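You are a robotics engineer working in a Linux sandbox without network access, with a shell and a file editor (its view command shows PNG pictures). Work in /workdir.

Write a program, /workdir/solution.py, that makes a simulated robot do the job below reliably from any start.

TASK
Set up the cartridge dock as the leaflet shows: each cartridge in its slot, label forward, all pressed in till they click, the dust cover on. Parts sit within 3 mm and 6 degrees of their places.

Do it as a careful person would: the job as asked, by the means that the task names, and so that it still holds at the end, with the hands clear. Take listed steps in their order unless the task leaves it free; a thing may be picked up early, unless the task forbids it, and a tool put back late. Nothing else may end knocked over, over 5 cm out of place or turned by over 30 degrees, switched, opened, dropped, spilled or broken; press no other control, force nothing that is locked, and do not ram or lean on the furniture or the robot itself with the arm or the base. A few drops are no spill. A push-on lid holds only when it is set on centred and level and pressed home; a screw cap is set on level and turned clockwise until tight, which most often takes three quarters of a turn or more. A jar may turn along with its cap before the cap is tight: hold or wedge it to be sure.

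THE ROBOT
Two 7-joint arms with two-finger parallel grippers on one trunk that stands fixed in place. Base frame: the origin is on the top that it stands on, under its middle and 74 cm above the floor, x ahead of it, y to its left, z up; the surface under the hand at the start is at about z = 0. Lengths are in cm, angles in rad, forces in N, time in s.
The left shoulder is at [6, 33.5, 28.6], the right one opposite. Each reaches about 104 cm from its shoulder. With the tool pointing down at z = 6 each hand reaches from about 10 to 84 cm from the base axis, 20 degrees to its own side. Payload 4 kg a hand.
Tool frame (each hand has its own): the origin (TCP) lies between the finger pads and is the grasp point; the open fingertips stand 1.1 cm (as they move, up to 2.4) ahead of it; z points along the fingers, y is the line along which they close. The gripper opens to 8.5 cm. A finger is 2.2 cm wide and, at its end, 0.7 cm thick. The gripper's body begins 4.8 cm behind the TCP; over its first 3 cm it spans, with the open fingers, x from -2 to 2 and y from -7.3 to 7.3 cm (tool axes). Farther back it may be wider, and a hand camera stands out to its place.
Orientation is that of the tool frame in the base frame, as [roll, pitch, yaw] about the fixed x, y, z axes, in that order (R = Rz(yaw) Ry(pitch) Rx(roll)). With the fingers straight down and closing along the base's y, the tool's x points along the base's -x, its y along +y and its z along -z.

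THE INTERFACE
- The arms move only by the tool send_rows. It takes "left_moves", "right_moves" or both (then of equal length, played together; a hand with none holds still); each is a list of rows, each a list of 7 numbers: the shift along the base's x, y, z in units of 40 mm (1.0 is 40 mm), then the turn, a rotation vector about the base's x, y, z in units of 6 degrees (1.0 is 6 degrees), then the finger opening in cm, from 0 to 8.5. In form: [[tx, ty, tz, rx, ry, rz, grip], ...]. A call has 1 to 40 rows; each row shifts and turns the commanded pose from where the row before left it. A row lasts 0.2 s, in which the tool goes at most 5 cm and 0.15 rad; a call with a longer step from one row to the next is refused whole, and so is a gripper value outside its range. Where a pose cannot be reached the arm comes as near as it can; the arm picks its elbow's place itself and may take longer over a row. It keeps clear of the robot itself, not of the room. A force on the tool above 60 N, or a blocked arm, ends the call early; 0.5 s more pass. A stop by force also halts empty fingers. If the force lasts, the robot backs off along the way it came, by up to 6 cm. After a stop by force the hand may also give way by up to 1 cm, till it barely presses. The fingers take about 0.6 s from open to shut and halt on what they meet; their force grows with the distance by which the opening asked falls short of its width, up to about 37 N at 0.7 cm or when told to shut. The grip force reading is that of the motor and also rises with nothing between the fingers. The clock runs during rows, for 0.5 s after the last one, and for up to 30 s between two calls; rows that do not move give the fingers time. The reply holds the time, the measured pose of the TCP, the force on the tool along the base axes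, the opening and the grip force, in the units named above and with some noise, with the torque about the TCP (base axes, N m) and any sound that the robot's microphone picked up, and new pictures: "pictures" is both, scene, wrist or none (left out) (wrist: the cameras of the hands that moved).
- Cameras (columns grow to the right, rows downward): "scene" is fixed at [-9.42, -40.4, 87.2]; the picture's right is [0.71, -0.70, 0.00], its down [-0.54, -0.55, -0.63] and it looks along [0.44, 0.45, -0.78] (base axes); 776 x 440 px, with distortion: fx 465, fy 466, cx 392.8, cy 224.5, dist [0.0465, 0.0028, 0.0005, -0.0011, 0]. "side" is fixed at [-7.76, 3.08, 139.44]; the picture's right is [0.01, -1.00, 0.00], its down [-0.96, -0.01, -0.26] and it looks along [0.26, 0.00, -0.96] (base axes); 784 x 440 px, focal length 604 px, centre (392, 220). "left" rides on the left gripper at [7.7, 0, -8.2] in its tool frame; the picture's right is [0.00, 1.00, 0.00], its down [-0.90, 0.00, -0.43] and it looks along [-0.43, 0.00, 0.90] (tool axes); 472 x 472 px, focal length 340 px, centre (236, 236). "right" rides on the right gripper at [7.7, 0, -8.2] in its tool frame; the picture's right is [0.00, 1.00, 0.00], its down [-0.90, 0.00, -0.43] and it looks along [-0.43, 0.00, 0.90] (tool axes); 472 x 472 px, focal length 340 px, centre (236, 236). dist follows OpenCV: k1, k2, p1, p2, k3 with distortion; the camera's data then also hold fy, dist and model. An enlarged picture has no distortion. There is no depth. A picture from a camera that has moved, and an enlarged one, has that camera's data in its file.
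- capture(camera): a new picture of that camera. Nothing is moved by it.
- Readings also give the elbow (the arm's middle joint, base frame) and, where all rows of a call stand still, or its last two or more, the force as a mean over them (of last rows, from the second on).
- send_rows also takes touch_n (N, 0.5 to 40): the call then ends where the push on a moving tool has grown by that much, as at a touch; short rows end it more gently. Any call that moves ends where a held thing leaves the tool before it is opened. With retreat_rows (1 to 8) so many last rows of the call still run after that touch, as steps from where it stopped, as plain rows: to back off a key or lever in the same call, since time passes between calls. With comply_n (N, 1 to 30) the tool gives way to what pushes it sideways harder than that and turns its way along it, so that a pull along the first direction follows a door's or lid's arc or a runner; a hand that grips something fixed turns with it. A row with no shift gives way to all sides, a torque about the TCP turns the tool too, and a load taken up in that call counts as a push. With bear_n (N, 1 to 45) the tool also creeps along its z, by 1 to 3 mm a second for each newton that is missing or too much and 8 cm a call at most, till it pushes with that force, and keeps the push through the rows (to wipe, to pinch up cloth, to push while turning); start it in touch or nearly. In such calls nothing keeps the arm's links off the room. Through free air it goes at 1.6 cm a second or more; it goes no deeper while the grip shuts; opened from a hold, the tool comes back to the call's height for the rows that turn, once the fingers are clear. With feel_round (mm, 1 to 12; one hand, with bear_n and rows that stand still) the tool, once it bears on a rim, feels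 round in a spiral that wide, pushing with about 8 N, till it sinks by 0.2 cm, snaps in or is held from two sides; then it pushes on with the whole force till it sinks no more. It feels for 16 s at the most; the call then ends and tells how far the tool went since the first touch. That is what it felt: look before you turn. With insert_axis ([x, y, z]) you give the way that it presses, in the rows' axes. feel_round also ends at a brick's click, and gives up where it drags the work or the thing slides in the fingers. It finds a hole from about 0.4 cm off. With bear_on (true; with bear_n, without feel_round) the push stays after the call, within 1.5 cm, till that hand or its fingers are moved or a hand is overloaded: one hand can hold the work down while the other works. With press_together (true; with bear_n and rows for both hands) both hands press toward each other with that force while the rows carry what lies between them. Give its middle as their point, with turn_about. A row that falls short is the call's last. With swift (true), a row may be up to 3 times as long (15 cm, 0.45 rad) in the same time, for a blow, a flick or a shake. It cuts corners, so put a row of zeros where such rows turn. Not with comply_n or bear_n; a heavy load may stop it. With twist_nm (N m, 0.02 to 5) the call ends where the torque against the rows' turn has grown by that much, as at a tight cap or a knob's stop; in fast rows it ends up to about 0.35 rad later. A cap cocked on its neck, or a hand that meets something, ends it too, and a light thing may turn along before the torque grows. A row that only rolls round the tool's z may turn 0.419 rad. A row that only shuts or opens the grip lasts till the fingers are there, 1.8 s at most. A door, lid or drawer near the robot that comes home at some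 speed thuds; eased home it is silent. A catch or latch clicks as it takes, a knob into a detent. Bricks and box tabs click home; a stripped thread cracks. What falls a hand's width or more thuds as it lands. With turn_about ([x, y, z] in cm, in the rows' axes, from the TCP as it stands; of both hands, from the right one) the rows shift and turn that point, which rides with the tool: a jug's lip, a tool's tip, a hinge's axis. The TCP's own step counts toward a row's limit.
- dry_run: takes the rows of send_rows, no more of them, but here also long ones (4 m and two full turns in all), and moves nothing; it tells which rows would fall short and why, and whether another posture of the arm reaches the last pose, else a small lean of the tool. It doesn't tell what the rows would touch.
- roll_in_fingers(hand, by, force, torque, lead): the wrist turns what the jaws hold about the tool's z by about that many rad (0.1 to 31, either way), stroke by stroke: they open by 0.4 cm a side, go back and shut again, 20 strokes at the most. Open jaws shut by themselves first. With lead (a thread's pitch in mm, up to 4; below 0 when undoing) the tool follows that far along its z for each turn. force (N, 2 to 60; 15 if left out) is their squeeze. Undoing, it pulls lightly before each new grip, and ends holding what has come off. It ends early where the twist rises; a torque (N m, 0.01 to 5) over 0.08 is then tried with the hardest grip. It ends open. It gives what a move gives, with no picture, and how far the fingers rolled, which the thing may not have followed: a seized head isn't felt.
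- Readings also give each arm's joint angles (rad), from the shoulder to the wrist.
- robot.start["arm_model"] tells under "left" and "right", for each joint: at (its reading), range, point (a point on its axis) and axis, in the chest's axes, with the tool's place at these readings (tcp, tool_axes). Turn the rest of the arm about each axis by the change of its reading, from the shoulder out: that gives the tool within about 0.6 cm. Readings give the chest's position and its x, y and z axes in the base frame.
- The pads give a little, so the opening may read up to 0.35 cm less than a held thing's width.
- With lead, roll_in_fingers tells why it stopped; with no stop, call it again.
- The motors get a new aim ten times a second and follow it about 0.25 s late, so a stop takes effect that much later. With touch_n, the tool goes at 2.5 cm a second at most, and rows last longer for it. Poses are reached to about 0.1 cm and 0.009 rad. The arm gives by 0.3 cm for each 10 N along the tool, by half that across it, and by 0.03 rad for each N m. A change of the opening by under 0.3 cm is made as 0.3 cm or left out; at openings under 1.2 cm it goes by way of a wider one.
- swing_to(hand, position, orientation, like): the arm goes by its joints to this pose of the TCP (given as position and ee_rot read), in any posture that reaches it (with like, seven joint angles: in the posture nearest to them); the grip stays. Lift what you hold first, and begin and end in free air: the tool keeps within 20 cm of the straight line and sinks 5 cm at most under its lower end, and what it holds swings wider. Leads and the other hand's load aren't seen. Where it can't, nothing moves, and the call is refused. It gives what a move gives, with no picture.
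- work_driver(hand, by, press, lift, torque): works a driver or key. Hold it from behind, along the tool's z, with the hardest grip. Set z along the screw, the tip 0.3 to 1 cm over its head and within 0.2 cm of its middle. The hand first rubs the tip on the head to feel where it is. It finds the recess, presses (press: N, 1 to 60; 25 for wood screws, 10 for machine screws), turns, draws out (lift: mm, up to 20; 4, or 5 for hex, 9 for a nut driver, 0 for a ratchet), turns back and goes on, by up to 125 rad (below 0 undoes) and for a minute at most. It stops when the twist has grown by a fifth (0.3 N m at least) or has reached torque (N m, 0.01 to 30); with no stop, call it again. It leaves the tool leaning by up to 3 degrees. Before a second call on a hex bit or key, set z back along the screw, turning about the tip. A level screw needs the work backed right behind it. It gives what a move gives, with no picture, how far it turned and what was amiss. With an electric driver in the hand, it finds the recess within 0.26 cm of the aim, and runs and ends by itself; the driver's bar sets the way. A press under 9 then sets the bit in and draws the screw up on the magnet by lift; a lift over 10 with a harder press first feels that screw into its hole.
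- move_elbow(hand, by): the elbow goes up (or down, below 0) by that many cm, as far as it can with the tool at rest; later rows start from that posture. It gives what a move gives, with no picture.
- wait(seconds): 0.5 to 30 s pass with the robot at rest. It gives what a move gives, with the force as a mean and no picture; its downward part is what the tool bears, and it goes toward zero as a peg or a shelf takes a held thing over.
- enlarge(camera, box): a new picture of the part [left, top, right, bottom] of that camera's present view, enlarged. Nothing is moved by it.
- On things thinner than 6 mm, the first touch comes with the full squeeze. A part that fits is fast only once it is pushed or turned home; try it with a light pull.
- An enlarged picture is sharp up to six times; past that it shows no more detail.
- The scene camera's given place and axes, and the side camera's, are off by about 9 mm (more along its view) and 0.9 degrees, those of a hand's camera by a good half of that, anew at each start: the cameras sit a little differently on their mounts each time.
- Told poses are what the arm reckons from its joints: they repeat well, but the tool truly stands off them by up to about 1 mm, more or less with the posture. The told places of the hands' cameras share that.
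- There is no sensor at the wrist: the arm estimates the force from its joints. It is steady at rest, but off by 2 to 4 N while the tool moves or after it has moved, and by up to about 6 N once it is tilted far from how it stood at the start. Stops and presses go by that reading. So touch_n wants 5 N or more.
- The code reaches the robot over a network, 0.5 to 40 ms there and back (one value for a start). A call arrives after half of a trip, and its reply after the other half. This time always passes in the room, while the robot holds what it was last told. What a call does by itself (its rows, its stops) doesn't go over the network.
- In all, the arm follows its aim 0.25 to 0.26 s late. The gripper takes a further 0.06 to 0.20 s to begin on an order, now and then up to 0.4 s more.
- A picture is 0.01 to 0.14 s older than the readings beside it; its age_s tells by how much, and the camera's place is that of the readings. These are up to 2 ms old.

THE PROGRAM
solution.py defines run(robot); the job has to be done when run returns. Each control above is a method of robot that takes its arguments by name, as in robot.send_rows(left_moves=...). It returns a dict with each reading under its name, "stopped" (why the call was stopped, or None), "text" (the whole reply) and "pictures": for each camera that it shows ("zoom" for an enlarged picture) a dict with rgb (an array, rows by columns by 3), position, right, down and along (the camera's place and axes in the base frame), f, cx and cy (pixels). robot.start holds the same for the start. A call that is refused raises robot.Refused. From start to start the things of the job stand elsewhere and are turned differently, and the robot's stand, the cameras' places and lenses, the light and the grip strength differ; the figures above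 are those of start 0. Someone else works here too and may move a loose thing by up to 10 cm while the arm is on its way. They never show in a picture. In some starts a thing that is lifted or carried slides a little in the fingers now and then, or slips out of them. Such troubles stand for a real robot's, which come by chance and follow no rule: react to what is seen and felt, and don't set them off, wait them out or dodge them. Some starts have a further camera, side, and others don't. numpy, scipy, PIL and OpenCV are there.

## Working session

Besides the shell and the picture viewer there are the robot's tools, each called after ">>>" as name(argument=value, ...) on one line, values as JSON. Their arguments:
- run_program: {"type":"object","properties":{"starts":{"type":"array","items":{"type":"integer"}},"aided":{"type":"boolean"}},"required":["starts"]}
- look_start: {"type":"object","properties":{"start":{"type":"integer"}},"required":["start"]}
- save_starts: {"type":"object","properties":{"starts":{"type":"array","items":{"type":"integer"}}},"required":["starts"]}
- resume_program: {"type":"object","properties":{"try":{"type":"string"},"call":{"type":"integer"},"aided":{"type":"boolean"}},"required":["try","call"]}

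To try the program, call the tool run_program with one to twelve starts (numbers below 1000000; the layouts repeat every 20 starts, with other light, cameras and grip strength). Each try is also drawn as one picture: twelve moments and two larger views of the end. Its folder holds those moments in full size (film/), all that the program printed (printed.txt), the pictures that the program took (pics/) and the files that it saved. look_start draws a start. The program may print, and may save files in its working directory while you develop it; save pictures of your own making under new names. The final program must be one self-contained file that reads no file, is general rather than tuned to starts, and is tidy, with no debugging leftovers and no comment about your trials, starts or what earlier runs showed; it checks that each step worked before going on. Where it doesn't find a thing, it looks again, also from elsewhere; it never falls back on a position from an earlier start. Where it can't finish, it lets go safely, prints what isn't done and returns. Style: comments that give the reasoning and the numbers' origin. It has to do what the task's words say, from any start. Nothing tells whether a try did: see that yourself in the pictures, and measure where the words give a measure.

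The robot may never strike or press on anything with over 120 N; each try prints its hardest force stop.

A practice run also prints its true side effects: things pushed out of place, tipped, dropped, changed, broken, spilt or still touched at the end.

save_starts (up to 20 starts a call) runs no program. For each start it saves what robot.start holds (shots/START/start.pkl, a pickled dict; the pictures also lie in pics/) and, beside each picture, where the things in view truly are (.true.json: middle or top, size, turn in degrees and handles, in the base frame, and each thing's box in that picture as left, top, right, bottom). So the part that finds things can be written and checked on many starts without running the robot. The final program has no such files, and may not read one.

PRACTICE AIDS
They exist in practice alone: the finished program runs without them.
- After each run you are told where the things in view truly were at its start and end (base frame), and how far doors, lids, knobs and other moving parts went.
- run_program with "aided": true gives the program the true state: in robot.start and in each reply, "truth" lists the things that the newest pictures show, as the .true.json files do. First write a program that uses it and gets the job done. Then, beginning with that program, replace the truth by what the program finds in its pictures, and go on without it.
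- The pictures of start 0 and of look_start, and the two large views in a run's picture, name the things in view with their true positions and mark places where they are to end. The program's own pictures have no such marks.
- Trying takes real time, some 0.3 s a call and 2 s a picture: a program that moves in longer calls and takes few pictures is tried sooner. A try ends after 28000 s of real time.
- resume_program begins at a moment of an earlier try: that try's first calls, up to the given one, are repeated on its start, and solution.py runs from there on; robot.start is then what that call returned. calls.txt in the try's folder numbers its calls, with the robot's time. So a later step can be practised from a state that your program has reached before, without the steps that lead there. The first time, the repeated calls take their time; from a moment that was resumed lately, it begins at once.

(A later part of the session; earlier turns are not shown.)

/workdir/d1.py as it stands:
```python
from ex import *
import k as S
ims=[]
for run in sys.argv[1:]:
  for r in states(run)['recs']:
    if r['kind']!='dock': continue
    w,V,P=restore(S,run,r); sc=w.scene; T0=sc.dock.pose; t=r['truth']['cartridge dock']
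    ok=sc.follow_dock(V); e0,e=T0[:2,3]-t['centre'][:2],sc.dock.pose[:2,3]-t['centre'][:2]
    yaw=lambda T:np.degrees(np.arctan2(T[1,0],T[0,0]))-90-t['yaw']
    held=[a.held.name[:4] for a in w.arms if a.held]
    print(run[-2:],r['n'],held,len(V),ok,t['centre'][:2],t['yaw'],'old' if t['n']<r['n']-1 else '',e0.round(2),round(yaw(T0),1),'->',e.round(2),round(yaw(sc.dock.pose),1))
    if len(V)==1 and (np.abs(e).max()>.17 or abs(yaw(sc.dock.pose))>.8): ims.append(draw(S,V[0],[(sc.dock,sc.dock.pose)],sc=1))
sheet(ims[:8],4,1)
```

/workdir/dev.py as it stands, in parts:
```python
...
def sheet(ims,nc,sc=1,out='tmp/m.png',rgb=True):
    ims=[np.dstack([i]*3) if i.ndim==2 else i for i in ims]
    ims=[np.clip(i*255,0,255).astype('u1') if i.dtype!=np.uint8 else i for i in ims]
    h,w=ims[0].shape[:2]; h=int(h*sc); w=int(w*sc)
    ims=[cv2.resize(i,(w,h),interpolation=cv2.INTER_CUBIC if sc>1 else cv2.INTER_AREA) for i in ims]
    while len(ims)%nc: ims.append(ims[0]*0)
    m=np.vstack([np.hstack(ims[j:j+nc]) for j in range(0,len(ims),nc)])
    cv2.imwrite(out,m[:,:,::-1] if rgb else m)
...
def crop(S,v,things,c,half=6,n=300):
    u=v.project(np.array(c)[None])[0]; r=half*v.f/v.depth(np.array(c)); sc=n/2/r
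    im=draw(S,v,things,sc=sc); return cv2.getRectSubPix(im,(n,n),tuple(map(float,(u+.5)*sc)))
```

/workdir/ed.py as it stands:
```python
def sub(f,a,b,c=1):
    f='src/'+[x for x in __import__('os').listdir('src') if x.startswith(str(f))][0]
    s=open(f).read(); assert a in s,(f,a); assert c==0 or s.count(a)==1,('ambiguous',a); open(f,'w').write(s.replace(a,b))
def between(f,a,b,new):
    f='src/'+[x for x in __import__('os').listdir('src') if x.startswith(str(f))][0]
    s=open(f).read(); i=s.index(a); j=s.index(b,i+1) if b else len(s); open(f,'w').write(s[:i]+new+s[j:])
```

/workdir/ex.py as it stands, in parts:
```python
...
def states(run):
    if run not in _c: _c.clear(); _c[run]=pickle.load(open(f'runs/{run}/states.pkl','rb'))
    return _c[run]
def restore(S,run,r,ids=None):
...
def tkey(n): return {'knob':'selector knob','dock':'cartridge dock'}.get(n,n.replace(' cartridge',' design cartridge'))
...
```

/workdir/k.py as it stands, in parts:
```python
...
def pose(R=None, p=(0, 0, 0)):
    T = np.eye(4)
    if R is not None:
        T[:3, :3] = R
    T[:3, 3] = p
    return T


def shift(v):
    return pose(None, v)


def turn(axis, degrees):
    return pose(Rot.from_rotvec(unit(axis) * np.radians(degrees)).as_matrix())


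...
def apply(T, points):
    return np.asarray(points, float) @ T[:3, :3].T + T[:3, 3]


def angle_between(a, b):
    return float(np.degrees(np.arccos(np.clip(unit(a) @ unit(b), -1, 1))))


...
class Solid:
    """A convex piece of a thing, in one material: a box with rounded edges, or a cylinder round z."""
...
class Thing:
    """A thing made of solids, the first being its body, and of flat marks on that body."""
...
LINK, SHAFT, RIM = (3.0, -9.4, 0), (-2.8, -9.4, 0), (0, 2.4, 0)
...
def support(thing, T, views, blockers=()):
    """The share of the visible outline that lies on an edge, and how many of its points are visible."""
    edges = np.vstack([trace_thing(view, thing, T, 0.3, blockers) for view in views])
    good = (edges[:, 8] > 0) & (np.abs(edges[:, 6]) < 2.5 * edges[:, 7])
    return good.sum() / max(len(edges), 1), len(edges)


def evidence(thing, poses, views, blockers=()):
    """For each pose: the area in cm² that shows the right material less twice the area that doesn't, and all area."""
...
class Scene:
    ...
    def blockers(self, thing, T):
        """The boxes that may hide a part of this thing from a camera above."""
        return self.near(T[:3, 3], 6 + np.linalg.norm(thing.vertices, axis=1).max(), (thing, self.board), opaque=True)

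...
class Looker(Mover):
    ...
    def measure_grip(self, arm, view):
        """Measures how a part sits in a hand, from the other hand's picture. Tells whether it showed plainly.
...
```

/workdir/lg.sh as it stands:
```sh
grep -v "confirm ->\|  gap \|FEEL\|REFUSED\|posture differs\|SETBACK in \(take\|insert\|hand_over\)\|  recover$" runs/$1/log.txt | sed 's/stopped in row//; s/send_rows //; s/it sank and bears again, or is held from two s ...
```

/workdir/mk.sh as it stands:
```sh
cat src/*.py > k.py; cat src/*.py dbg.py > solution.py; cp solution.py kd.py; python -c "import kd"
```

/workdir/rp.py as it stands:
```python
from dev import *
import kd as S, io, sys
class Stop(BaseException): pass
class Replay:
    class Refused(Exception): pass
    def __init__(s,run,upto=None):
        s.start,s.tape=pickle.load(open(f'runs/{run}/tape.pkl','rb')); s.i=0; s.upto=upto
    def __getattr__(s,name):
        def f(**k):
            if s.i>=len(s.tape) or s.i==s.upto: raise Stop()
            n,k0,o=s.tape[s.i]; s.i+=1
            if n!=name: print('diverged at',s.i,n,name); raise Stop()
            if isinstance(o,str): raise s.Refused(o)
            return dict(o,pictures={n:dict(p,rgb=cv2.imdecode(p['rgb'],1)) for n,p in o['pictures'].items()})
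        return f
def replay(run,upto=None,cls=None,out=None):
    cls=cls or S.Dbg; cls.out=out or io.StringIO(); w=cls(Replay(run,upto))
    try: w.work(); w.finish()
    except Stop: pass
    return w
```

View /workdir/tmp/m.png

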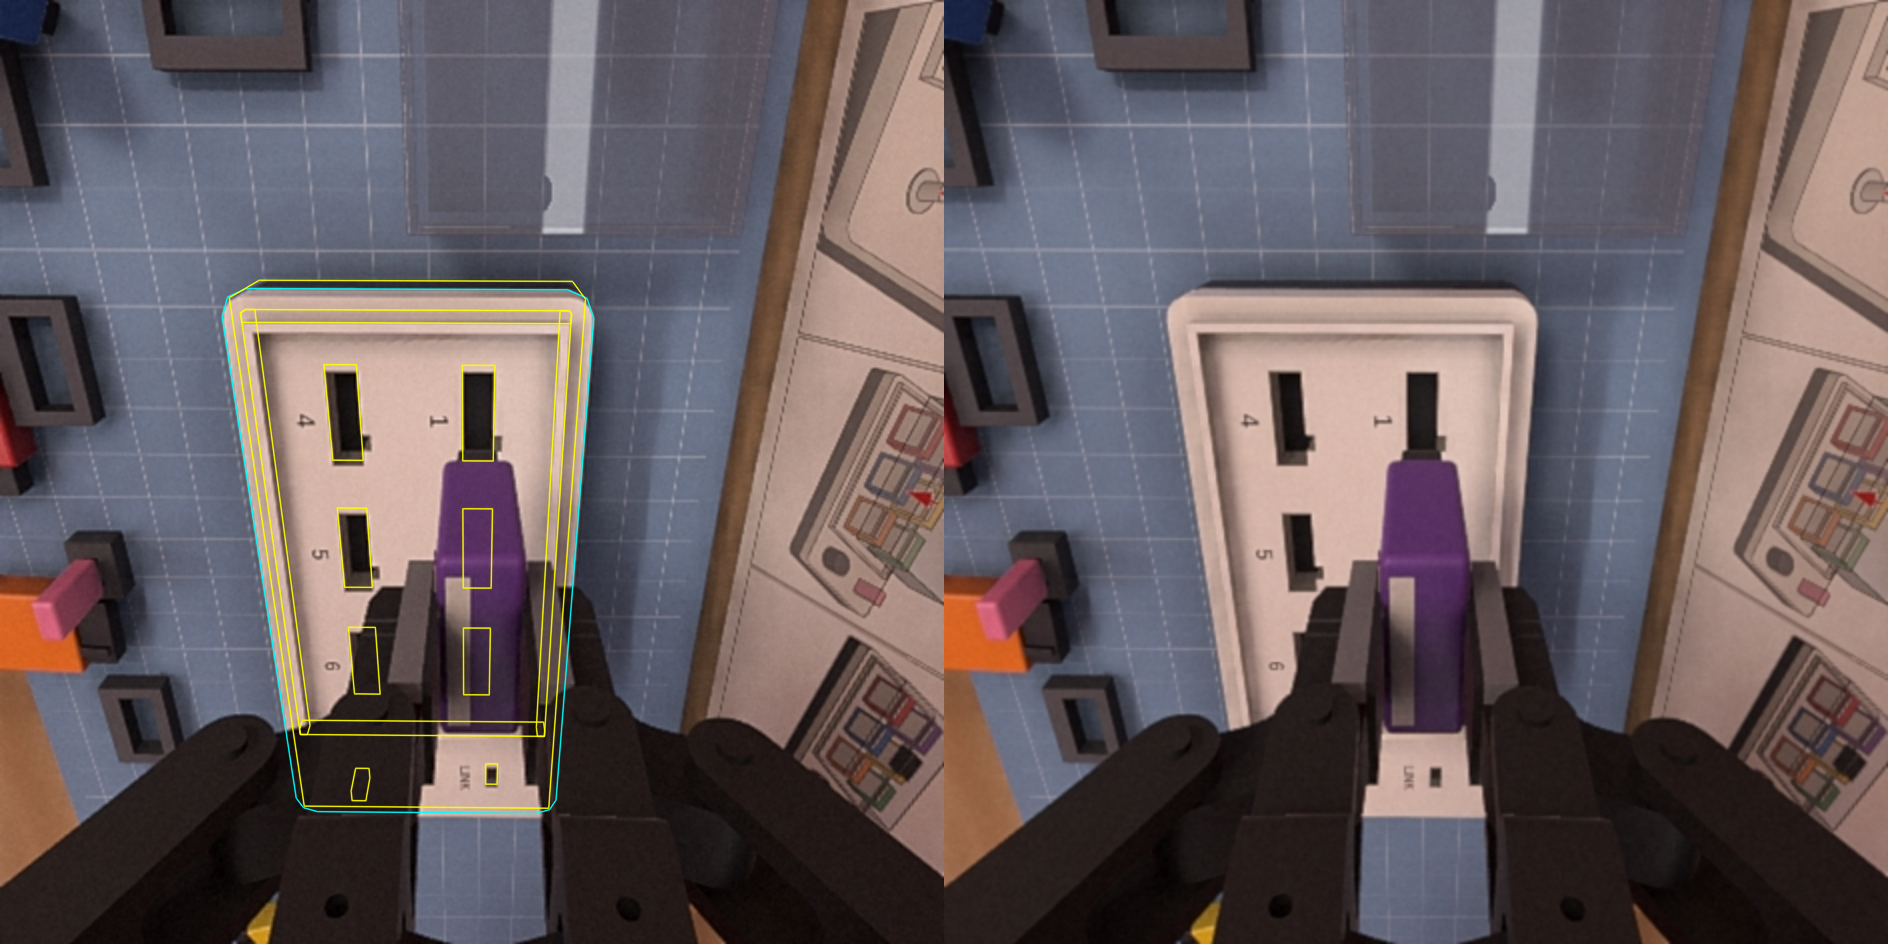

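```bash
cd /workdir && python - <<'E'
from ed import *
between(45,"    # Only the deck's top face is outlined","def make_board",'''    # As the light falls, the white ends at the deck's top face or takes in its sides; so both are outlined.
    deck = [Solid((0, 0, -depth / 2), (12, 24, depth), "white", (0.9, 0.9, 0.05)) for depth in (0.1, 1.5)]
    return Thing("dock", [*deck, *holes, *rim, Solid((0, 0, -2.45), (12, 24, 1.9), None),
                          Solid(np.add(SHAFT, 0.6 * Z), (0.6, 0.6, 1.2), None)], outlined=9)


''')
E
sed -i "s/print(run\[-2:\],r\['n'\],held,len(V),ok,/print(run[-2:],r['n'],held,len(V),ok,np.round(S.support(sc.dock,sc.dock.pose,V,[b for p in sc.parts if p.pose is not None for b in p.boxes(opaque=True)]),2),/" d1.py
sh mk.sh; python d1.py 014_start20 014_start22 014_start24 | cut -c1-130; cat c2.py
```

```text
20 104 ['purp'] 1 True [  0.97 264.  ] [36.0, 8.0] -90.0  [-0.08  0.06] 0.2 -> [-0.08  0.06] 0.1
20 215 ['yell'] 1 True [  0.95 259.  ] [36.0, 8.0] -90.0  [-0.08  0.05] 0.1 -> [-0.09  0.03] 0.2
20 294 ['gree'] 1 True [  0.97 245.  ] [36.0, 8.0] -90.0  [-0.09  0.03] 0.2 -> [-0.08  0.06] 0.2
20 369 ['red '] 1 True [  0.98 181.  ] [36.0, 8.0] -90.0  [-0.08  0.06] 0.2 -> [-0.12  0.13] 0.2
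20 434 ['blue'] 1 True [  0.98 177.  ] [36.0, 8.0] -90.0  [-0.12  0.12] 0.2 -> [-0.11  0.05] 0.2
20 510 ['oran'] 1 True [  0.99 202.  ] [36.0, 8.0] -90.0  [-0.11  0.05] 0.2 -> [-0.15  0.01] 0.1
20 551 ['link'] 1 True [  0.79 133.  ] [36.0, 8.0] -90.0  [-0.15  0.01] 0.1 -> [-0.11  0.03] 0.1
20 598 ['knob'] 1 True [  0.77 154.  ] [36.0, 8.0] -90.0  [-0.12  0.36] 0.2 -> [-0.12  0.29] 0.1
20 614 [] 3 True [  0.99 539.  ] [36.0, 8.0] -90.0  [-0.12  0.29] 0.1 -> [-0.14  0.04] 0.1
20 646 ['gree'] 1 True [  0.98 188.  ] [36.2, 8.2] -89.0  [-0.35 -0.16] -0.9 -> [-0.11 -0.03] 0.4
20 662 [] 3 True [  1. 540.] [36.2, 8.2] -89.0  [-0.11 -0.03] 0.4 -> [-0.11 -0.03] 0.4
20 695 [] 3 True [  1. 539.] [36.1, 8.1] -89.0  [-0.02  0.07] 0.4 -> [-0.15  0.05] 0.0
20 729 ['gree'] 1 True [  0.99 144.  ] [36.3, 7.4] -90.0  [-0.36  0.75] 1.0 -> [-0.07 -0.08] -0.1
20 746 [] 3 True [  1. 676.] [36.3, 7.4] -90.0  [-0.07 -0.06] -0.1 -> [-0.08 -0.02] -0.0
20 784 ['dust'] 1 True [  0.93 192.  ] [36.3, 7.4] -90.0  [-0.08 -0.02] -0.0 -> [-0.04 -0.02] -0.1
20 800 [] 3 True [  1. 619.] [36.3, 7.4] -90.0  [-0.04 -0.02] -0.1 -> [-0.06 -0.02] -0.1
22 109 ['purp'] 1 True [  0.86 229.  ] [36.0, 8.0] -90.0  [0.01 0.  ] 0.0 -> [0.   0.03] 0.0
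22 191 ['yell'] 1 True [  0.98 270.  ] [36.0, 8.0] -90.0  [0.   0.03] 0.0 -> [0.06 0.02] 0.0
22 284 ['gree'] 1 True [  0.98 254.  ] [36.0, 8.0] -90.0  [0.06 0.02] 0.0 -> [ 0.01 -0.01] 0.0
22 380 ['red '] 1 True [  0.98 198.  ] [36.0, 8.0] -90.0  [ 0.01 -0.01] 0.0 -> [0.01 0.04] 0.0
22 428 ['blue'] 1 True [  0.98 197.  ] [36.0, 8.0] -90.0  [0.01 0.03] 0.0 -> [-0.01  0.05] 0.0
22 483 ['oran'] 1 True [  0.97 213.  ] [36.0, 8.0] -90.0  [-0.01  0.05] 0.0 -> [ 0.03 -0.  ] 0.0
22 527 ['link'] 1 True [  0.79 138.  ] [36.0, 8.0] -90.0  [ 0.03 -0.  ] 0.0 -> [0.05 0.02] 0.0
22 548 ['link'] 1 True [  0.72 137.  ] [36.0, 8.0] -90.0  [0.05 0.42] 0.0 -> [0.04 0.37] 0.0
24 104 ['purp'] 1 True [  0.97 286.  ] [36.0, -2.0] -90.0  [-0.01  0.02] 0.1 -> [0.02 0.01] 0.2
24 156 ['yell'] 1 True [  0.98 277.  ] [36.0, -2.0] -90.0  [0.02 0.01] 0.2 -> [ 0.01 -0.  ] 0.1
24 252 ['gree'] 1 True [  0.97 263.  ] [36.0, -2.0] -90.0  [ 0.01 -0.01] 0.1 -> [-0.01 -0.  ] 0.2
24 312 ['red '] 1 True [  0.98 191.  ] [36.0, -2.0] -90.0  [-0.01 -0.  ] 0.2 -> [0.01 0.02] 0.1
24 352 ['blue'] 1 True [  0.97 184.  ] [36.0, -2.0] -90.0  [0.01 0.02] 0.1 -> [0.   0.01] 0.1
24 463 ['oran'] 1 True [  1. 211.] [36.0, -2.0] -90.0  [-0.  0.] 0.1 -> [0. 0.] 0.1
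24 510 ['link'] 1 True [  0.78 143.  ] [36.0, -2.0] -90.0  [0. 0.] 0.1 -> [-0.05 -0.  ] 0.3
24 559 ['knob'] 1 True [  0.78 154.  ] [36.0, -2.0] -90.0  [-0.04  0.42] 0.3 -> [-0.02  0.29] 0.2
24 579 ['knob'] 1 True [  0.82 158.  ] [35.5, -1.8] -93.0  [0.48 0.09] 3.2 -> [0.02 0.  ] 0.4
24 596 [] 3 True [  0.93 626.  ] [35.5, -1.8] -93.0  [0.03 0.32] 0.4 -> [0.04 0.  ] 0.3
24 632 ['purp'] 1 True [  0.98 143.  ] [35.7, -1.5] -93.0  [-0.18 -0.29] 0.3 -> [ 0.02 -0.03] 0.2
24 649 [] 3 True [  0.89 579.  ] [35.7, -1.5] -93.0  [ 0.01 -0.04] 0.2 -> [-0.02  0.01] 0.2
24 683 [] 3 True [  0.93 623.  ] [35.7, -1.5] -93.0  [-0.02  0.01] 0.2 -> [-0.02  0.02] 0.2
24 727 ['dust'] 1 True [  1. 152.] [35.7, -1.5] -93.0  [-0.04  0.02] 0.2 -> [-0.02  0.04] 0.2
24 743 [] 3 True [  0.91 622.  ] [35.7, -1.5] -93.0  [-0.02  0.04] 0.2 -> [-0.01  0.01] 0.2
from dev import *
import k as S,time
def setup(s):
    V,arms,T=views(s,S)
    sv=[v for n,v in V.items() if n.startswith('survey')]
    for a in arms.values(): a.white=S.balance([v for v in sv if v.arm is a])
    for v in V.values(): v.develop()

    sc=S.Scene()
    sc.dock.pose=sc.find_dock(sv)
    cv=[v for n,v in V.items() if n.startswith(('cal','survey'))]
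    S.calibrate(sc.dock,cv)
    for v in V.values(): v.place()
    sc.find_board(cv); sc.find_leaflet(cv)
    return V,arms,T,sc,cv
def err(p,T):
    t=T[{'knob':'selector knob'}.get(p.name,p.name.replace(' cartridge',''))]
    if p.pose is None: return 'LOST'
    c=S.apply(p.pose,(p.vertices.min(0)+p.vertices.max(0))/2); tilt=S.angle_between(p.pose[:3,2],S.Z)
    yaw=(np.degrees(np.arctan2(p.pose[1,1],p.pose[0,1]))-t['yaw']+90)%180-90
    return f"{np.round(c-t['centre'],2).tolist()} t{tilt-t['tilt']:.0f} y{yaw if p.name!='knob' else 0:.0f}"
if __name__=='__main__':
  ims=[]
  for s in range(20,30):
    t0=time.time(); V,arms,T,sc,cv=setup(s); t1=time.time()
    print(s,(sc.dock.pose[:2,3]-T['cartridge dock']['centre'][:2]).round(2),[a.offset[:2].round(2) for a in arms.values()],np.round([S.support(sc.dock,sc.dock.pose,[v])[0] for v in cv if v.name[0]=='c'],2),'board',(sc.board.pose[:2,3]-T['blue project board']['centre'][:2]).round(2),'leaf',None if sc.leaflet.pose is None else (sc.leaflet.pose[:2,3]-T['dock leaflet']['centre'][:2]).round(1))
    for p in sc.parts[:7]: sc.search(p,cv)
    t2=time.time(); sc.find_holders(cv); t3=time.time()
    for p in sc.parts[:6:-1]: sc.search(p,cv)
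    print('   ',len(sc.holders),[p.name[:3]+' '+err(p,T) for p in sc.parts],np.diff([t0,t1,t2,t3,time.time()]).round(1))
    if s in(20,22,26,29): ims+=[draw(S,V[n],[(t,t.pose) for t in sc.things()],sc=1.3) for n in('survey_left1','survey_left2','survey_right2')]
  sheet(ims,3,1)
```

```bash
cd /workdir && for s in 22 24; do grep -n -A4 " press " runs/014_start$s/log.txt | grep "press\|FEEL\|!!\|let_go" | sed 's/stopped in row//; s/send_rows //; s/it sank and bears again, or is held from two sides; the com[a-z]*/sank/' | cut -c1-190; done | grep -v "press left\|press right" ; sh lg.sh 014_start24 | sed -n '/locate knob/,$p' | head -40
```

```text
19- 113  197.6 c  23      !!  2 (right hand): sank ['heard: snap'] [([-0.0, -2.0, 1.0], 5.4), ([-0.0, -2.0, 0.0], 1.6)]
20- 113  197.6 c  23      FEEL ['the right tool went since the first touch: [-0.04, -0.02, -0.92]']
21- 115  200.4 c  23      let_go off dock [0.11 0.52]
54- 195  367.0 c  81      !!  2 (right hand): sank ['heard: snap'] [([-2.0, -2.0, 0.0], 8.47), ([-1.0, -1.0, 1.0], 1.6)]
55- 195  367.0 c  81      FEEL ['the right tool went since the first touch: [-0.2, -0.13, -1.42]']
56- 197  370.2 c  81      let_go off dock [0.11 0.38]
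81- 288  549.4 c  90      !!  2 (left hand): sank ['heard: snap'] [([-0.0, 0.0, 2.0], 1.6), ([-1.0, -1.0, -2.0], 8.47)]
82- 288  549.4 c  90      FEEL ['the left tool went since the first touch: [0.03, -0.01, -0.92]']
83- 290  552.8 c  90      let_go off dock [0.07 0.45]
109- 384  734.0 c 101      !!  2 (left hand): sank ['heard: snap'] [([-0.0, 0.0, 1.0], 1.6), ([-1.0, -3.0, -2.0], 8.47)]
110- 384  734.0 c 101      FEEL ['the left tool went since the first touch: [0.0, -0.04, -0.9]']
111- 386  737.2 c 101      let_go off dock [0.03 0.45]
124- 432  825.1 c 104      !!  2 (right hand): sank ['heard: snap'] [([-2.0, -1.0, 0.0], 8.53), ([1.0, -2.0, 0.0], 1.6)]
125- 432  825.1 c 104      FEEL ['the right tool went since the first touch: [-0.02, 0.03, -0.92]']
126- 434  828.3 c 104      let_go off dock [0.11 0.46]
141- 487  928.2 c 109      !!  2 (right hand): sank ['heard: snap'] [([-1.0, -0.0, -0.0], 8.47), ([-1.0, -2.0, 0.0], 1.6)]
142- 487  928.2 c 109      FEEL ['the right tool went since the first touch: [0.03, -0.11, -0.89]']
143- 489  932.1 c 109      let_go off dock [0.11 1.11]
154- 531 1018.4 c 112      FEEL ['the right tool went since the first touch: [0.8, -0.3, -0.02]']
155: 531 1018.4 c 112      SETBACK in press the link stick did not go home: 1.4 cm proud true [39.9, -1.2, 6.6] t0 err [0.01, -0.02, 0.01] t0.2 y-0.3
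163- 552 1066.2 c 114      !!  2 (right hand): sank ['heard: snap'] [([-1.0, -3.0, -0.0], 8.47), ([-1.0, -2.0, 0.0], 0.88)]
164- 552 1066.2 c 114      FEEL ['the right tool went since the first touch: [-0.3, -0.37, -1.41]']
165- 554 1069.6 c 114      let_go off dock [0.41 0.63]
19- 108  207.8 c  20      !!  2 (left hand): sank ['heard: snap'] [([-0.0, 3.0, 2.0], 1.59), ([2.0, 1.0, -2.0], 8.48)]
20- 108  207.8 c  20      FEEL ['the left tool went since the first touch: [0.05, 0.02, -0.89]']
21- 110  210.7 c  20      let_go off dock [0.13 0.55]
36- 160  298.2 c  23      !!  2 (left hand): sank ['heard: snap'] [([1.0, -1.0, 1.0], 1.59), ([3.0, 1.0, -2.0], 8.48)]
37- 160  298.2 c  23      FEEL ['the left tool went since the first touch: [-0.01, 0.15, -1.39]']
38- 162  301.0 c  23      let_go off dock [0.11 0.71]
62- 256  488.1 c  94      !!  2 (left hand): sank ['heard: snap'] [([-1.0, 2.0, 2.0], 1.59), ([2.0, -1.0, -1.0], 8.48)]
63- 256  488.1 c  94      FEEL ['the left tool went since the first touch: [-0.02, -0.02, -0.88]']
64- 258  491.2 c  94      let_go off dock [0.11 0.37]
79- 316  607.4 c  99      !!  2 (right hand): sank ['heard: snap'] [([-1.0, 0.0, 0.0], 8.48), ([2.0, -1.0, 0.0], 1.59)]
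80- 316  607.4 c  99      FEEL ['the right tool went since the first touch: [-0.02, 0.01, -0.9]']
81- 318  610.5 c  99      let_go off dock [0.08 0.33]
91- 356  686.5 c 102      !!  2 (right hand): sank ['heard: snap'] [([-1.0, 1.0, -0.0], 8.48), ([2.0, 1.0, -0.0], 1.59)]
92- 356  686.5 c 102      FEEL ['the right tool went since the first touch: [0.03, -0.04, -0.91]']
93- 358  689.8 c 102      let_go off dock [0.02 1.06]
124- 467  895.7 c 114      !!  2 (left hand): sank ['heard: snap'] [([0.0, -0.0, 2.0], 1.59), ([2.0, -0.0, -0.0], 8.48)]
125- 467  895.7 c 114      FEEL ['the left tool went since the first touch: [-0.03, -0.01, -0.93]']
126- 469  899.2 c 114      let_go off dock [0.06 0.75]
137- 514 1003.9 c 118      !!  2 (left hand): sank ['heard: snap'] [([1.0, -0.0, 2.0], 0.88), ([2.0, 2.0, -1.0], 8.48)]
138- 514 1003.9 c 118      FEEL ['the left tool went since the first touch: [0.02, -0.37, -1.41]']
139- 516 1007.0 c 118      let_go off dock [0.48 0.31]
151- 563 1125.6 c 126      FEEL ['the left tool went since the first touch: [-0.84, 0.28, 0.0]']
152: 563 1125.6 c 126      SETBACK in press the knob did not go home: -0.4 cm proud true [32.4, -11.1, 5.4] t1 err [-0.05, 0.06, -0.46] t-0.7 y0.0
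160- 583 1167.3 c 128      !!  2 (left hand): sank ['heard: snap'] [([1.0, -0.0, 1.0], 2.72), ([2.0, -0.0, 0.0], 8.48)]
161- 583 1167.3 c 128      FEEL ['the left tool went since the first touch: [-0.09, -0.24, -1.09]']
162- 585 1170.5 c 128      let_go off dock [0.53 0.82]
174- 621 1249.4 c 131    FEEL ['the left tool went since the first touch: [0.48, 0.16, 0.0]']
175: 621 1249.4 c 131    SETBACK in press the purple cartridge did not go home: -0.1 cm proud true [38.7, 6.0, 5.7] t1 err [0.02, 0.0, -0.08] t-0.2 y0.4
178- 623 1252.9 c 131    !! None ['heard: pop'] [([1.0, 0.0, 1.0], 1.59), ([2.0, 3.0, -2.0], 8.48)]
182- 636 1279.5 c 133      !!  2 (left hand): sank ['heard: snap'] [([-0.0, 0.0, 3.0], 1.59), ([5.0, 1.0, -3.0], 8.48)]
183- 636 1279.5 c 133      FEEL ['the left tool went since the first touch: [-0.02, 0.01, -0.91]']
184- 638 1282.7 c 133      let_go off dock [0.09 0.3 ]
204- 731 1449.4 c 140      !!  2 (left hand): sank [] [([0.0, -1.0, 2.0], 1.4), ([3.0, 1.0, -1.0], 8.48)]
205- 731 1449.4 c 140      FEEL ['the left tool went since the first touch: [0.11, 0.1, -0.6]']
206- 733 1452.5 c 140      let_go off dock [0.24 0.74]
 516 1007.0 c 118  locate knob
 529 1035.3 c 119  locate -> true [17.5, -33.3, 1.8] t0 err [0.0, 0.01, -0.09] t1.7 y0.0
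 530 1041.5 c 122  take left knob w2.8 play1.2 tilt2 area0.62
 544 1064.4 c 123  insert left
 548 1074.0 c 123      measure_grip -> slid [0. 0.] same true [33.2, -11.1, 13.5] t1 err [0.02, 0.08, -0.23] t-0.9 y0.0 =>  [0.02, 0.08, -0.23] t-0.9 y0.0
 555 1095.7 c 126      measure_grip -> slid [0. 0.] same true [33.2, -11.1, 13.5] t1 err [0.03, 0.08, -0.23] t-0.9 y0.0 =>  [0.03, 0.08, -0.23] t-0.9 y0.0
 562 1111.1 c 126    press left
 563 1125.6 c 126      SETBACK in press the knob did not go home: -0.4 cm proud true [32.4, -11.1, 5.4] t1 err [-0.05, 0.06, -0.46] t-0.7 y0.0
Setback: the knob did not go home: -0.4 cm proud.
 565 1129.0 c 127  insert left
 571 1140.8 c 128      measure_grip -> slid [0. 0.] same true [33.2, -11.1, 13.8] t1 err [0.05, 0.02, -0.48] t-0.7 y0.0 =>  [0.05, 0.02, -0.48] t-0.7 y0.0
 575 1148.0 c 128      measure_grip -> slid [0. 0.] same true [33.2, -11.1, 13.8] t1 err [0.05, 0.02, -0.48] t-0.7 y0.0 =>  [0.05, 0.02, -0.48] t-0.7 y0.0
 582 1160.1 c 128    press left
 583 1167.3 c 128      !!  2 (left hand): sank['heard: snap'] [([1.0, -0.0, 1.0], 2.72), ([2.0, -0.0, 0.0], 8.48)]
 585 1170.5 c 128      let_go off dock [0.53 0.82]
 585 1170.5 c 128  check_dock
 596 1189.3 c 129    SETBACK in check_dock the purple is not in its place 
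Setback: the purple is not in its place.
 597 1191.2 c 129  locate purple
 609 1211.8 c 131  locate -> true [38.2, 5.9, 5.7] t1 err [0.0, 0.0, -0.08] t-0.1 y0.3
 609 1211.8 c 131  take left purple w1.6 play1.2 tilt1 area1.00
 620 1232.2 c 131  press left
 621 1249.4 c 131    SETBACK in press the purple did not go home: -0.1 cm proud true [38.7, 6.0, 5.7] t1 err [0.02, 0.0, -0.08] t-0.2 y0.4
Setback: the purple did not go home: -0.1 cm proud.
 623 1252.9 c 131    !! None ['heard: pop'] [([1.0, 0.0, 1.0], 1.59), ([2.0, 3.0, -2.0], 8.48)]
 623 1252.9 c 132  insert left
 628 1261.7 c 132      measure_grip -> slid [0.11 0.09]  true [38.1, 5.9, 13.8] t0 err [0.08, 0.0, -0.1] t0.1 y0.4 =>  [0.08, 0.08, -0.02] t0.2 y0.4
 635 1275.5 c 133    press left
 636 1279.5 c 133      !!  2 (left hand): sank['heard: snap'] [([-0.0, 0.0, 3.0], 1.59), ([5.0, 1.0, -3.0], 8.48)]
 638 1282.7 c 133      let_go off dock [0.09 0.3 ]
 638 1282.7 c 133  check_dock
 649 1302.6 c 133  locate dust cover
 660 1322.6 c 134  locate -> true [41.0, 20.5, 4.3] t0 err [0.01, -0.02, -0.11] t1.3 y-0.2
 660 1322.6 c 135  take left dust cover w1.4 play1.2 tilt1 area0.67
Setback: the dust cover slipped out of the left hand.
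 673 1343.6 c 135  check_dock
 683 1360.4 c 135  locate dust cover
 705 1395.0 c 138  locate -> true [41.7, 20.1, 4.3] t0 err [0.01, -0.02, -0.11] t0.7 y0.1
 705 1395.0 c 138  take left dust cover w1.4 play1.2 tilt1 area0.67
 717 1413.4 c 138  insert left
```

```bash
cd /workdir && cat > d3.py <<'E'
from ex import *
import k as S
ims=[]
for run in sys.argv[1:]:
  for r in states(run)['recs']:
    if r['kind']!='grip' or 'cartridge' in r['part']: continue
    w,V,P=restore(S,run,r); p=P[r['part']]; T0=p.pose; b=w.scene.blockers(p,T0)
    ok=w.measure_grip(p.arm,V[0])
    print(run,r['n'],p.name,r['at_dock'],ok,np.round(S.support(p,T0,V,b),2),np.round(S.evidence(p,T0[None],V,b),1).ravel())
    ims.append(crop(S,V[0],[(p,T0)],S.apply(T0,p.middle),half=12 if 'cover' in p.name else 5,n=300))
sheet(ims[:30],6,1)
E
python d3.py 014_start20 014_start22 014_start24
```

```text
014_start20 544 link stick True False [0. 0.] [1.  1.7]
014_start20 547 link stick True False [0. 0.] [-0.6  1.6]
014_start20 589 knob True False [ 0.38 13.  ] [3.9 5. ]
014_start20 594 knob True False [0.67 9.  ] [0.6 1.5]
014_start20 775 dust cover True False [  0.35 101.  ] [0. 0.]
014_start20 780 dust cover True True [  0.83 133.  ] [2.6 3.2]
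014_start22 519 link stick True False [0. 0.] [0.4 2.2]
014_start22 522 link stick True False [0. 0.] [-1.5  2.6]
014_start22 538 link stick True False [0.67 3.  ] [1.3 1.7]
014_start22 544 link stick True False [0. 0.] [-1.7  2.5]
014_start22 624 knob False False [0.38 8.  ] [1.5 1.5]
014_start22 631 knob False False [0. 8.] [1.3 1.3]
014_start22 667 knob False False [0.86 7.  ] [1.1 1.1]
014_start22 674 knob False False [0.86 7.  ] [0.8 0.8]
014_start22 714 knob False False [0.5 8. ] [0.7 0.7]
014_start22 721 knob False False [0.5 8. ] [1.5 1.5]
014_start22 758 knob False False [0.75 8.  ] [1.1 1.3]
014_start22 765 knob False False [0.62 8.  ] [1.1 1.3]
014_start22 804 knob False False [0.88 8.  ] [0.9 1.5]
014_start22 811 knob False False [0.75 8.  ] [1.  1.4]
014_start22 850 knob False False [0.86 7.  ] [1.3 1.3]
014_start22 857 knob False False [0.75 8.  ] [1.3 1.4]
014_start24 502 link stick True False [0. 0.] [-0.1  2.3]
014_start24 505 link stick True False [1. 3.] [1.6 3.2]
014_start24 548 knob True False [ 0.23 13.  ] [4.1 4.6]
014_start24 555 knob True False [ 0.17 18.  ] [4.3 7.3]
014_start24 571 knob True False [ 0.06 18.  ] [2.9 7.6]
014_start24 575 knob True False [0.38 8.  ] [-0.  2.]
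014_start24 723 dust cover True True [  0.37 121.  ] [3.5 4.1]
```

View /workdir/tmp/m.png

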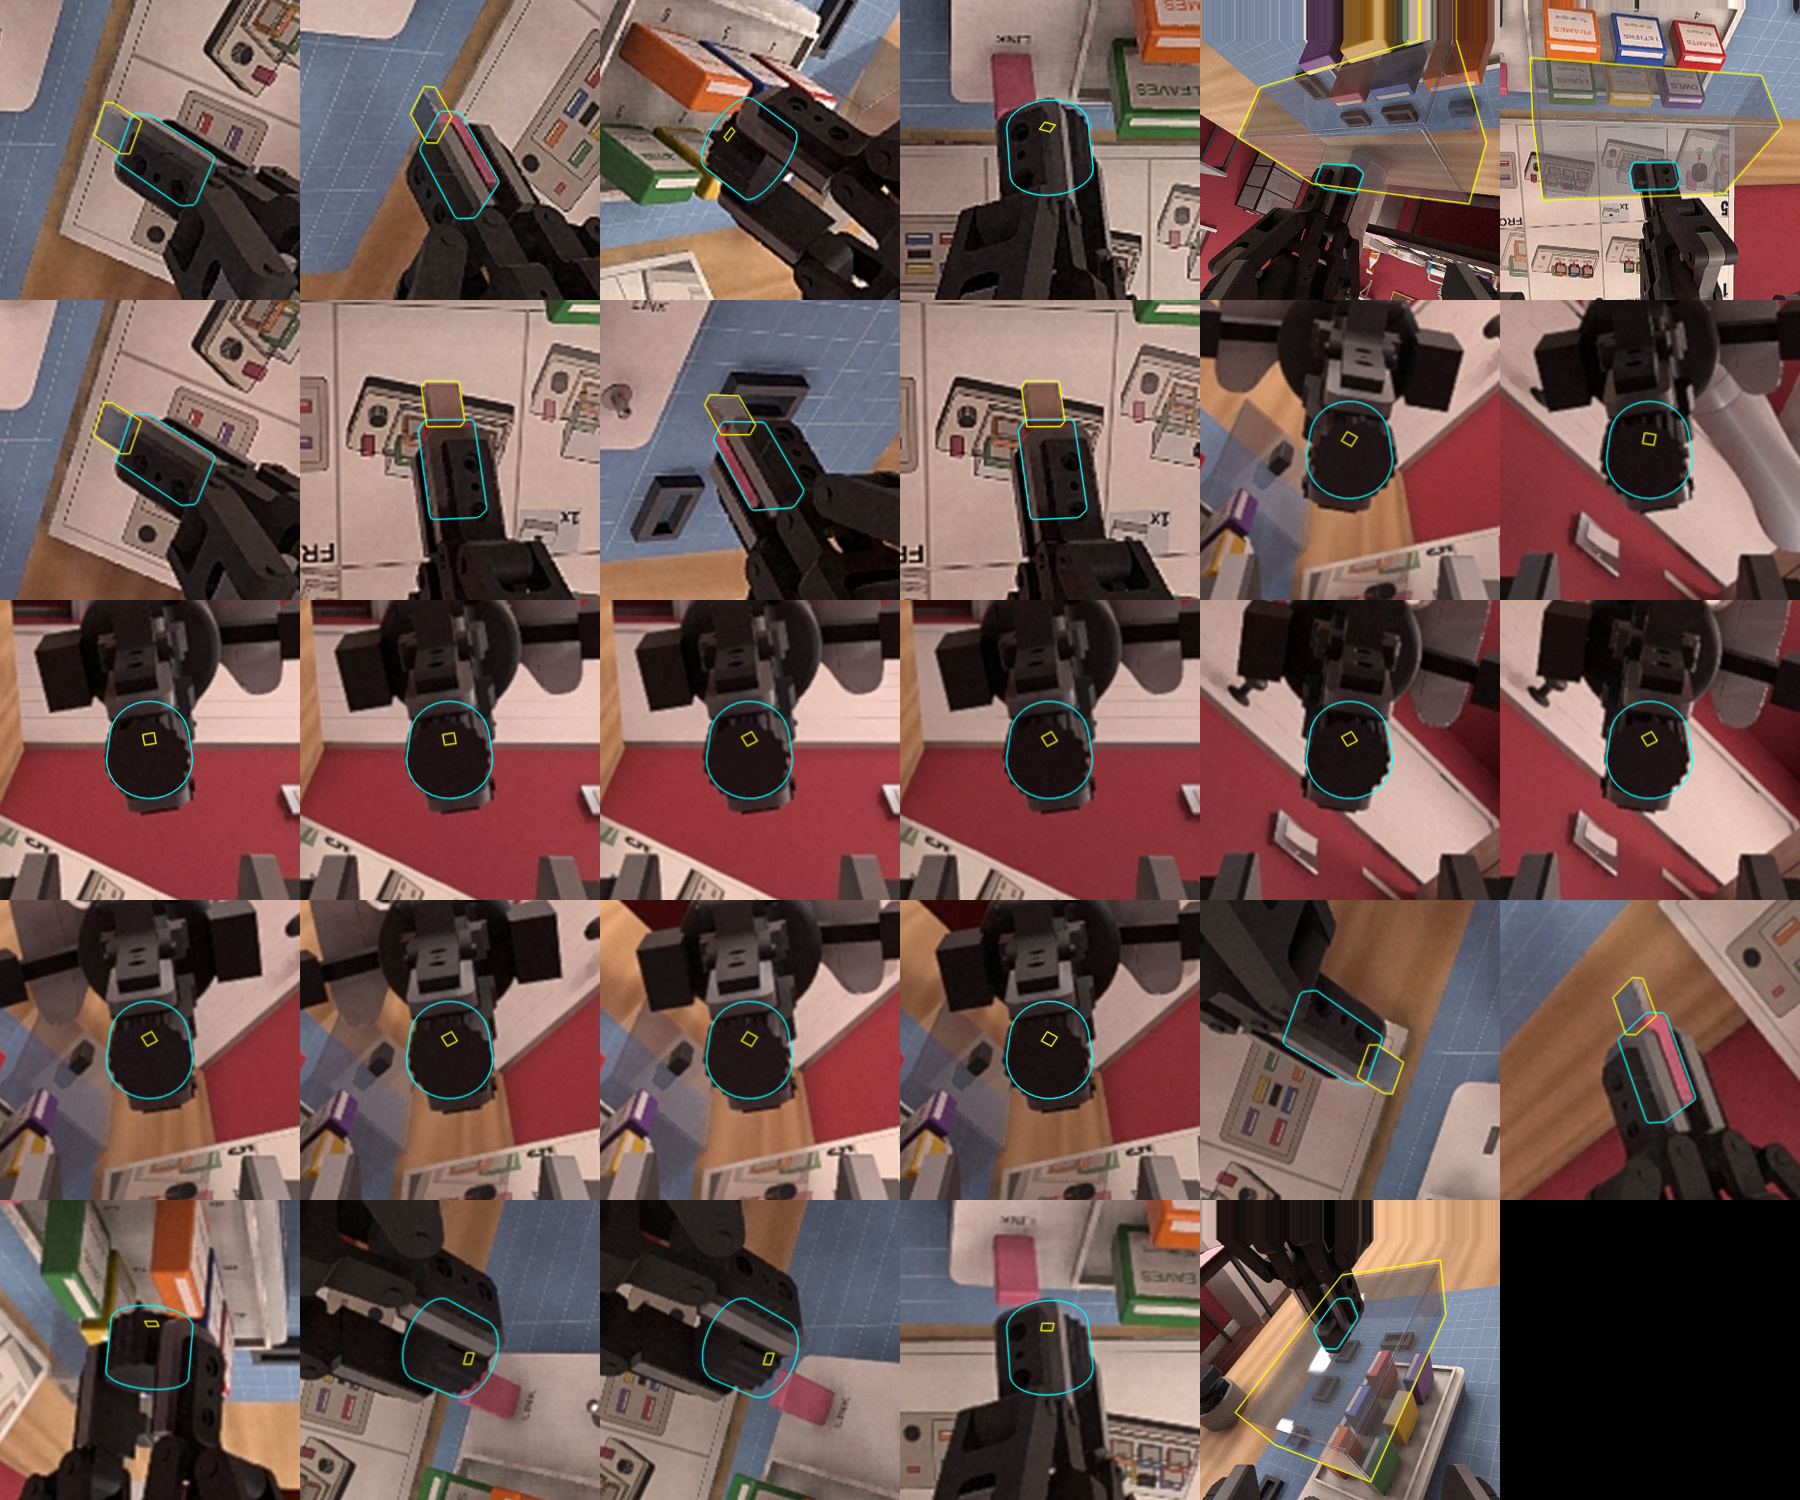

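```bash
cd /workdir && cat > d4.py <<'E'
from ex import *
import k as S
ims=[]
for run in sys.argv[1:]:
  for r in states(run)['recs']:
    if r['kind']!='dock' or len(r['views'])>1: continue
    w,V,P=restore(S,run,r); a=V[0].arm; p=a.held
    if not p: continue
    T0=p.pose; b=w.scene.blockers(p,T0); t=r['truth'][tkey(p.name)]; g=a.grip
    e=lambda:(S.apply(p.pose,p.middle)-t['centre']).round(2).tolist()+[round(S.angle_between(p.pose[:3,2],S.Z)-t['tilt'],1)]
    e0=e(); ok=w.measure_grip(a,V[0]); e1=e(); T1=p.pose
    a.grip=g@S.shift((.5,0,-.3))@S.turn(S.Y,8); p.pose=a.tool@np.linalg.inv(a.grip); ok2=w.measure_grip(a,V[0])
    print(run[-2:],r['n'],p.name[:6],'old' if t['n']<r['n']-1 else '',ok,np.round(S.support(p,T1,V,b),2),e0,'->',e1,'| disturbed',ok2,e())
    if 'cartridge' not in p.name: ims.append(crop(S,V[0],[(p,T1)],S.apply(T0,p.middle),half=8 if 'cover' in p.name else 3.5,n=400))
sheet(ims[:30],5,1)
E
python d4.py 014_start20 014_start22 014_start24; grep -h "measure_grip ->" runs/01[34]*/log.txt | awk '{print $7,$8,$9}' | tr -d '[]' | awk '$1>0.3||$2>3' | tr '\n' ';'
```

```text
20 104 purple  True [ 0.52 63.  ] [-0.01, 0.08, -0.02, 0.2] -> [-0.01, 0.11, -0.26, 2.7] | disturbed False [-0.01, 1.11, -0.18, 8.1]
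20 215 yellow  True [ 0.48 65.  ] [-0.05, -0.02, 0.02, 0.3] -> [-0.06, 0.53, -1.46, 5.9] | disturbed False [-0.05, 1.0, -0.17, 7.8]
20 294 green   False [ 0.57 63.  ] [-0.02, -0.02, -0.13, -0.7] -> [-0.02, -0.02, -0.13, -0.7] | disturbed False [-0.02, 1.03, -0.31, 7.2]
20 369 red ca  True [ 0.6 65. ] [-0.07, 0.16, 0.05, -0.1] -> [-0.07, 0.02, 0.38, 1.4] | disturbed True [-0.07, 0.22, -0.09, 3.4]
20 434 blue c  False [ 0.23 60.  ] [0.01, -0.07, 0.14, 0.6] -> [0.01, -0.07, 0.14, 0.6] | disturbed False [0.0, 0.89, -0.06, 8.6]
20 510 orange  True [ 0.45 64.  ] [0.03, -0.03, 0.13, -0.3] -> [0.03, 0.65, -1.64, 7.0] | disturbed False [0.03, 0.96, -0.08, 6.3]
20 551 link s  True [ 0.76 17.  ] [-0.03, 0.0, 0.01, 0.3] -> [-0.03, 0.02, -0.08, 1.4] | disturbed False [-0.03, 0.83, -0.19, 8.3]
20 598 knob  True [ 0.92 66.  ] [-0.05, 0.04, -0.19, 0.1] -> [-0.11, 0.13, -0.21, 1.6] | disturbed True [-0.11, 0.14, -0.22, 0.5]
20 646 green   True [ 0.5 62. ] [-0.03, 0.11, -0.01, -0.7] -> [-0.03, 0.19, -0.36, 1.6] | disturbed False [-0.03, 1.03, -0.18, 7.3]
20 729 green   True [ 0.69 65.  ] [-0.03, 0.0, -0.02, 0.2] -> [-0.03, -0.07, -0.14, 1.9] | disturbed True [-0.03, -0.07, -0.14, 1.9]
20 784 dust c  False [  0.37 125.  ] [0.04, 0.04, -0.19, 0.2] -> [0.04, 0.04, -0.19, 0.2] | disturbed False [0.04, -1.1, -0.37, 8.1]
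22 109 purple  True [ 0.7 56. ] [0.01, 0.0, 0.08, -0.8] -> [0.01, 0.03, -0.12, -0.5] | disturbed True [0.01, -0.06, -0.23, 4.7]
22 191 yellow  False [ 0.42 57.  ] [0.0, -0.07, 0.08, 0.4] -> [0.0, -0.07, 0.08, 0.4] | disturbed False [0.0, 0.95, -0.09, 8.4]
22 284 green   True [ 0.63 59.  ] [-0.04, -0.07, 0.1, 0.2] -> [-0.04, 0.01, -0.09, 5.5] | disturbed True [-0.04, -0.02, -0.04, 1.1]
22 380 red ca  True [ 0.59 58.  ] [0.02, -0.01, -0.04, -0.0] -> [0.02, -0.04, -0.03, 1.1] | disturbed True [0.02, 0.01, -0.05, -1.3]
22 428 blue c  True [ 0.74 54.  ] [0.04, 0.04, 0.04, 0.2] -> [0.04, 0.03, -0.15, 0.3] | disturbed True [0.04, 0.0, -0.2, 3.7]
22 483 orange  True [ 0.55 56.  ] [0.02, -0.03, 0.08, 1.7] -> [0.02, -0.03, -0.09, 0.3] | disturbed False [0.02, 0.92, -0.1, 9.7]
22 527 link s  True [ 0.47 19.  ] [-0.03, -0.02, 0.08, 0.2] -> [-0.03, 0.68, -0.93, 14.0] | disturbed True [-0.03, 0.72, -1.01, 19.6]
22 548 link s  True [ 0.52 21.  ] [-0.04, -0.07, 0.07, 0.2] -> [-0.05, 0.67, -1.04, 15.0] | disturbed True [-0.04, 0.17, -0.28, 1.0]
24 104 purple  True [ 0.53 60.  ] [0.06, 0.03, -0.08, 0.5] -> [0.06, -0.05, 0.08, 4.6] | disturbed True [0.06, -0.03, 0.05, 4.8]
24 156 yellow  True [ 0.53 64.  ] [0.04, 0.06, -0.08, 0.2] -> [0.04, 0.09, -0.19, 5.5] | disturbed True [0.04, 0.21, -0.46, 1.7]
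24 252 green   True [ 0.69 59.  ] [0.12, -0.07, -0.01, -0.5] -> [0.12, 0.01, -0.09, -0.1] | disturbed True [0.12, 0.0, -0.09, -0.1]
24 312 red ca  True [ 0.57 65.  ] [-0.04, 0.01, 0.02, 0.4] -> [-0.04, 0.02, -0.08, 0.9] | disturbed True [-0.04, -0.03, 0.05, 3.0]
24 352 blue c  True [ 0.52 65.  ] [-0.01, -0.01, 0.01, 1.6] -> [-0.01, 0.06, -0.22, 0.3] | disturbed True [-0.01, -0.03, 0.05, 2.5]
24 463 orange  True [ 0.72 58.  ] [0.12, 0.04, 0.02, -0.8] -> [0.12, 0.05, -0.13, -0.6] | disturbed True [0.12, 0.09, -0.22, 3.2]
24 510 link s  False [ 0.23 22.  ] [0.03, -0.08, -0.04, 0.1] -> [0.03, -0.08, -0.04, 0.1] | disturbed False [0.03, 0.74, -0.25, 8.0]
24 559 knob  True [ 0.98 59.  ] [0.02, 0.08, -0.23, -0.9] -> [-0.0, 0.12, -0.22, -0.1] | disturbed True [-0.01, 0.13, -0.24, -0.0]
24 579 knob  True [ 0.9 61. ] [0.05, 0.12, -0.48, -0.7] -> [0.02, 0.16, -0.21, 0.2] | disturbed True [0.01, 0.17, -0.23, 0.3]
24 632 purple  True [ 0.56 59.  ] [0.08, 0.08, -0.02, 0.2] -> [0.08, -0.04, -0.02, 4.1] | disturbed True [0.08, -0.06, -0.0, 4.1]
24 727 dust c  True [  0.51 133.  ] [0.05, 0.02, -0.08, 0.2] -> [0.05, 0.04, -0.19, 0.4] | disturbed False [0.11, 1.23, -0.32, 8.2]
slid 0.21 2.63;slid 0.17 2.5;slid 0.3 0.25;slid 0.3 1.18;slid 0. 0.;slid 0.16 1.52;slid 0. 0.;slid 0.31 0.04;slid 0.39 0.18;slid 0.13 0.24;slid 0.26 0.24;slid 0.15 0.37;slid 0.38 0.38;slid 0.27 1.66;slid 0.03 0.37;slid 0.31 1.04;slid 0.33 2.42;slid 0.08 1.42;slid 0.32 0.59;slid 0.07 0.24;slid 0.07 1.23;slid 0.18 0.73;slid 0. 0.;slid 0. 0.;slid 0. 0.;slid 0. 0.;slid 0.29 0.33;slid 0.42 0.1;slid 0. 0.;slid 0.04 0.08;slid 0. 0.;slid 0. 0.;slid 0.36 0.24;slid 0.13 0.19;slid 0.34 1.52;slid 0.75 0.88;slid 0.11 1.05;slid 0.22 0.13;slid 0.12 3.84;slid 0.16 0.26;slid 0.27 0.83;slid 0.1 0.52;slid 0.13 0.25;slid 0.03 0.97;slid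 0.08 2.12;slid 0.43 1.72;slid 0.23 1.05;slid 0.33 3.;slid 0.19 2.38;slid 0.41 1.51;slid 0. 0.;slid 0. 0.;slid 0. 0.;slid 0. 0.;slid 0. 0.;slid 0. 0.;slid 0. 0.;slid 0. 0.;slid 0. 0.;slid 0. 0.;slid 0. 0.;slid 0. 0.;slid 0. 0.;slid 0. 0.;slid 0. 0.;slid 0. 0.;slid 0.21 0.17;slid 0.15 0.22;slid 0.2 0.17;slid 0.2 1.27;slid 0.33 2.58;slid 0.62 0.63;slid 0.06 0.15;slid 0.81 0.49;slid 0.13 1.55;slid 0.06 0.88;slid 0.09 0.09;slid 0.28 2.95;slid 0.12 4.82;slid 0.31 0.37;slid  0.75;slid 0.15 0.77;slid 0.09 0.5;slid 0.04 1.47;slid 0.11 3.52;slid 0.09 1.31;slid 0.34 9.06;slid 0.13 1.3;slid 0.08 0.09;slid 0. 0.;slid 0. 0.;slid 0. 0.;slid 0. 0.;slid 0. 0.;slid 0. 0.;slid 0.11 0.09;slid 0.47 1.3;slid 0.13 3.89;slid 0.07 2.07;slid 0.21 1.51;slid 0.14 2.61;slid 0.07 0.33;slid 0.42 1.15;slid 0.37 0.69;slid 0.29 0.51;slid 0.11 0.57;slid 0.28 0.28;slid 0.06 0.67;slid 0.91 0.12;slid 0.23 0.01;slid 0.06 0.99;slid 0.13 0.95;
```

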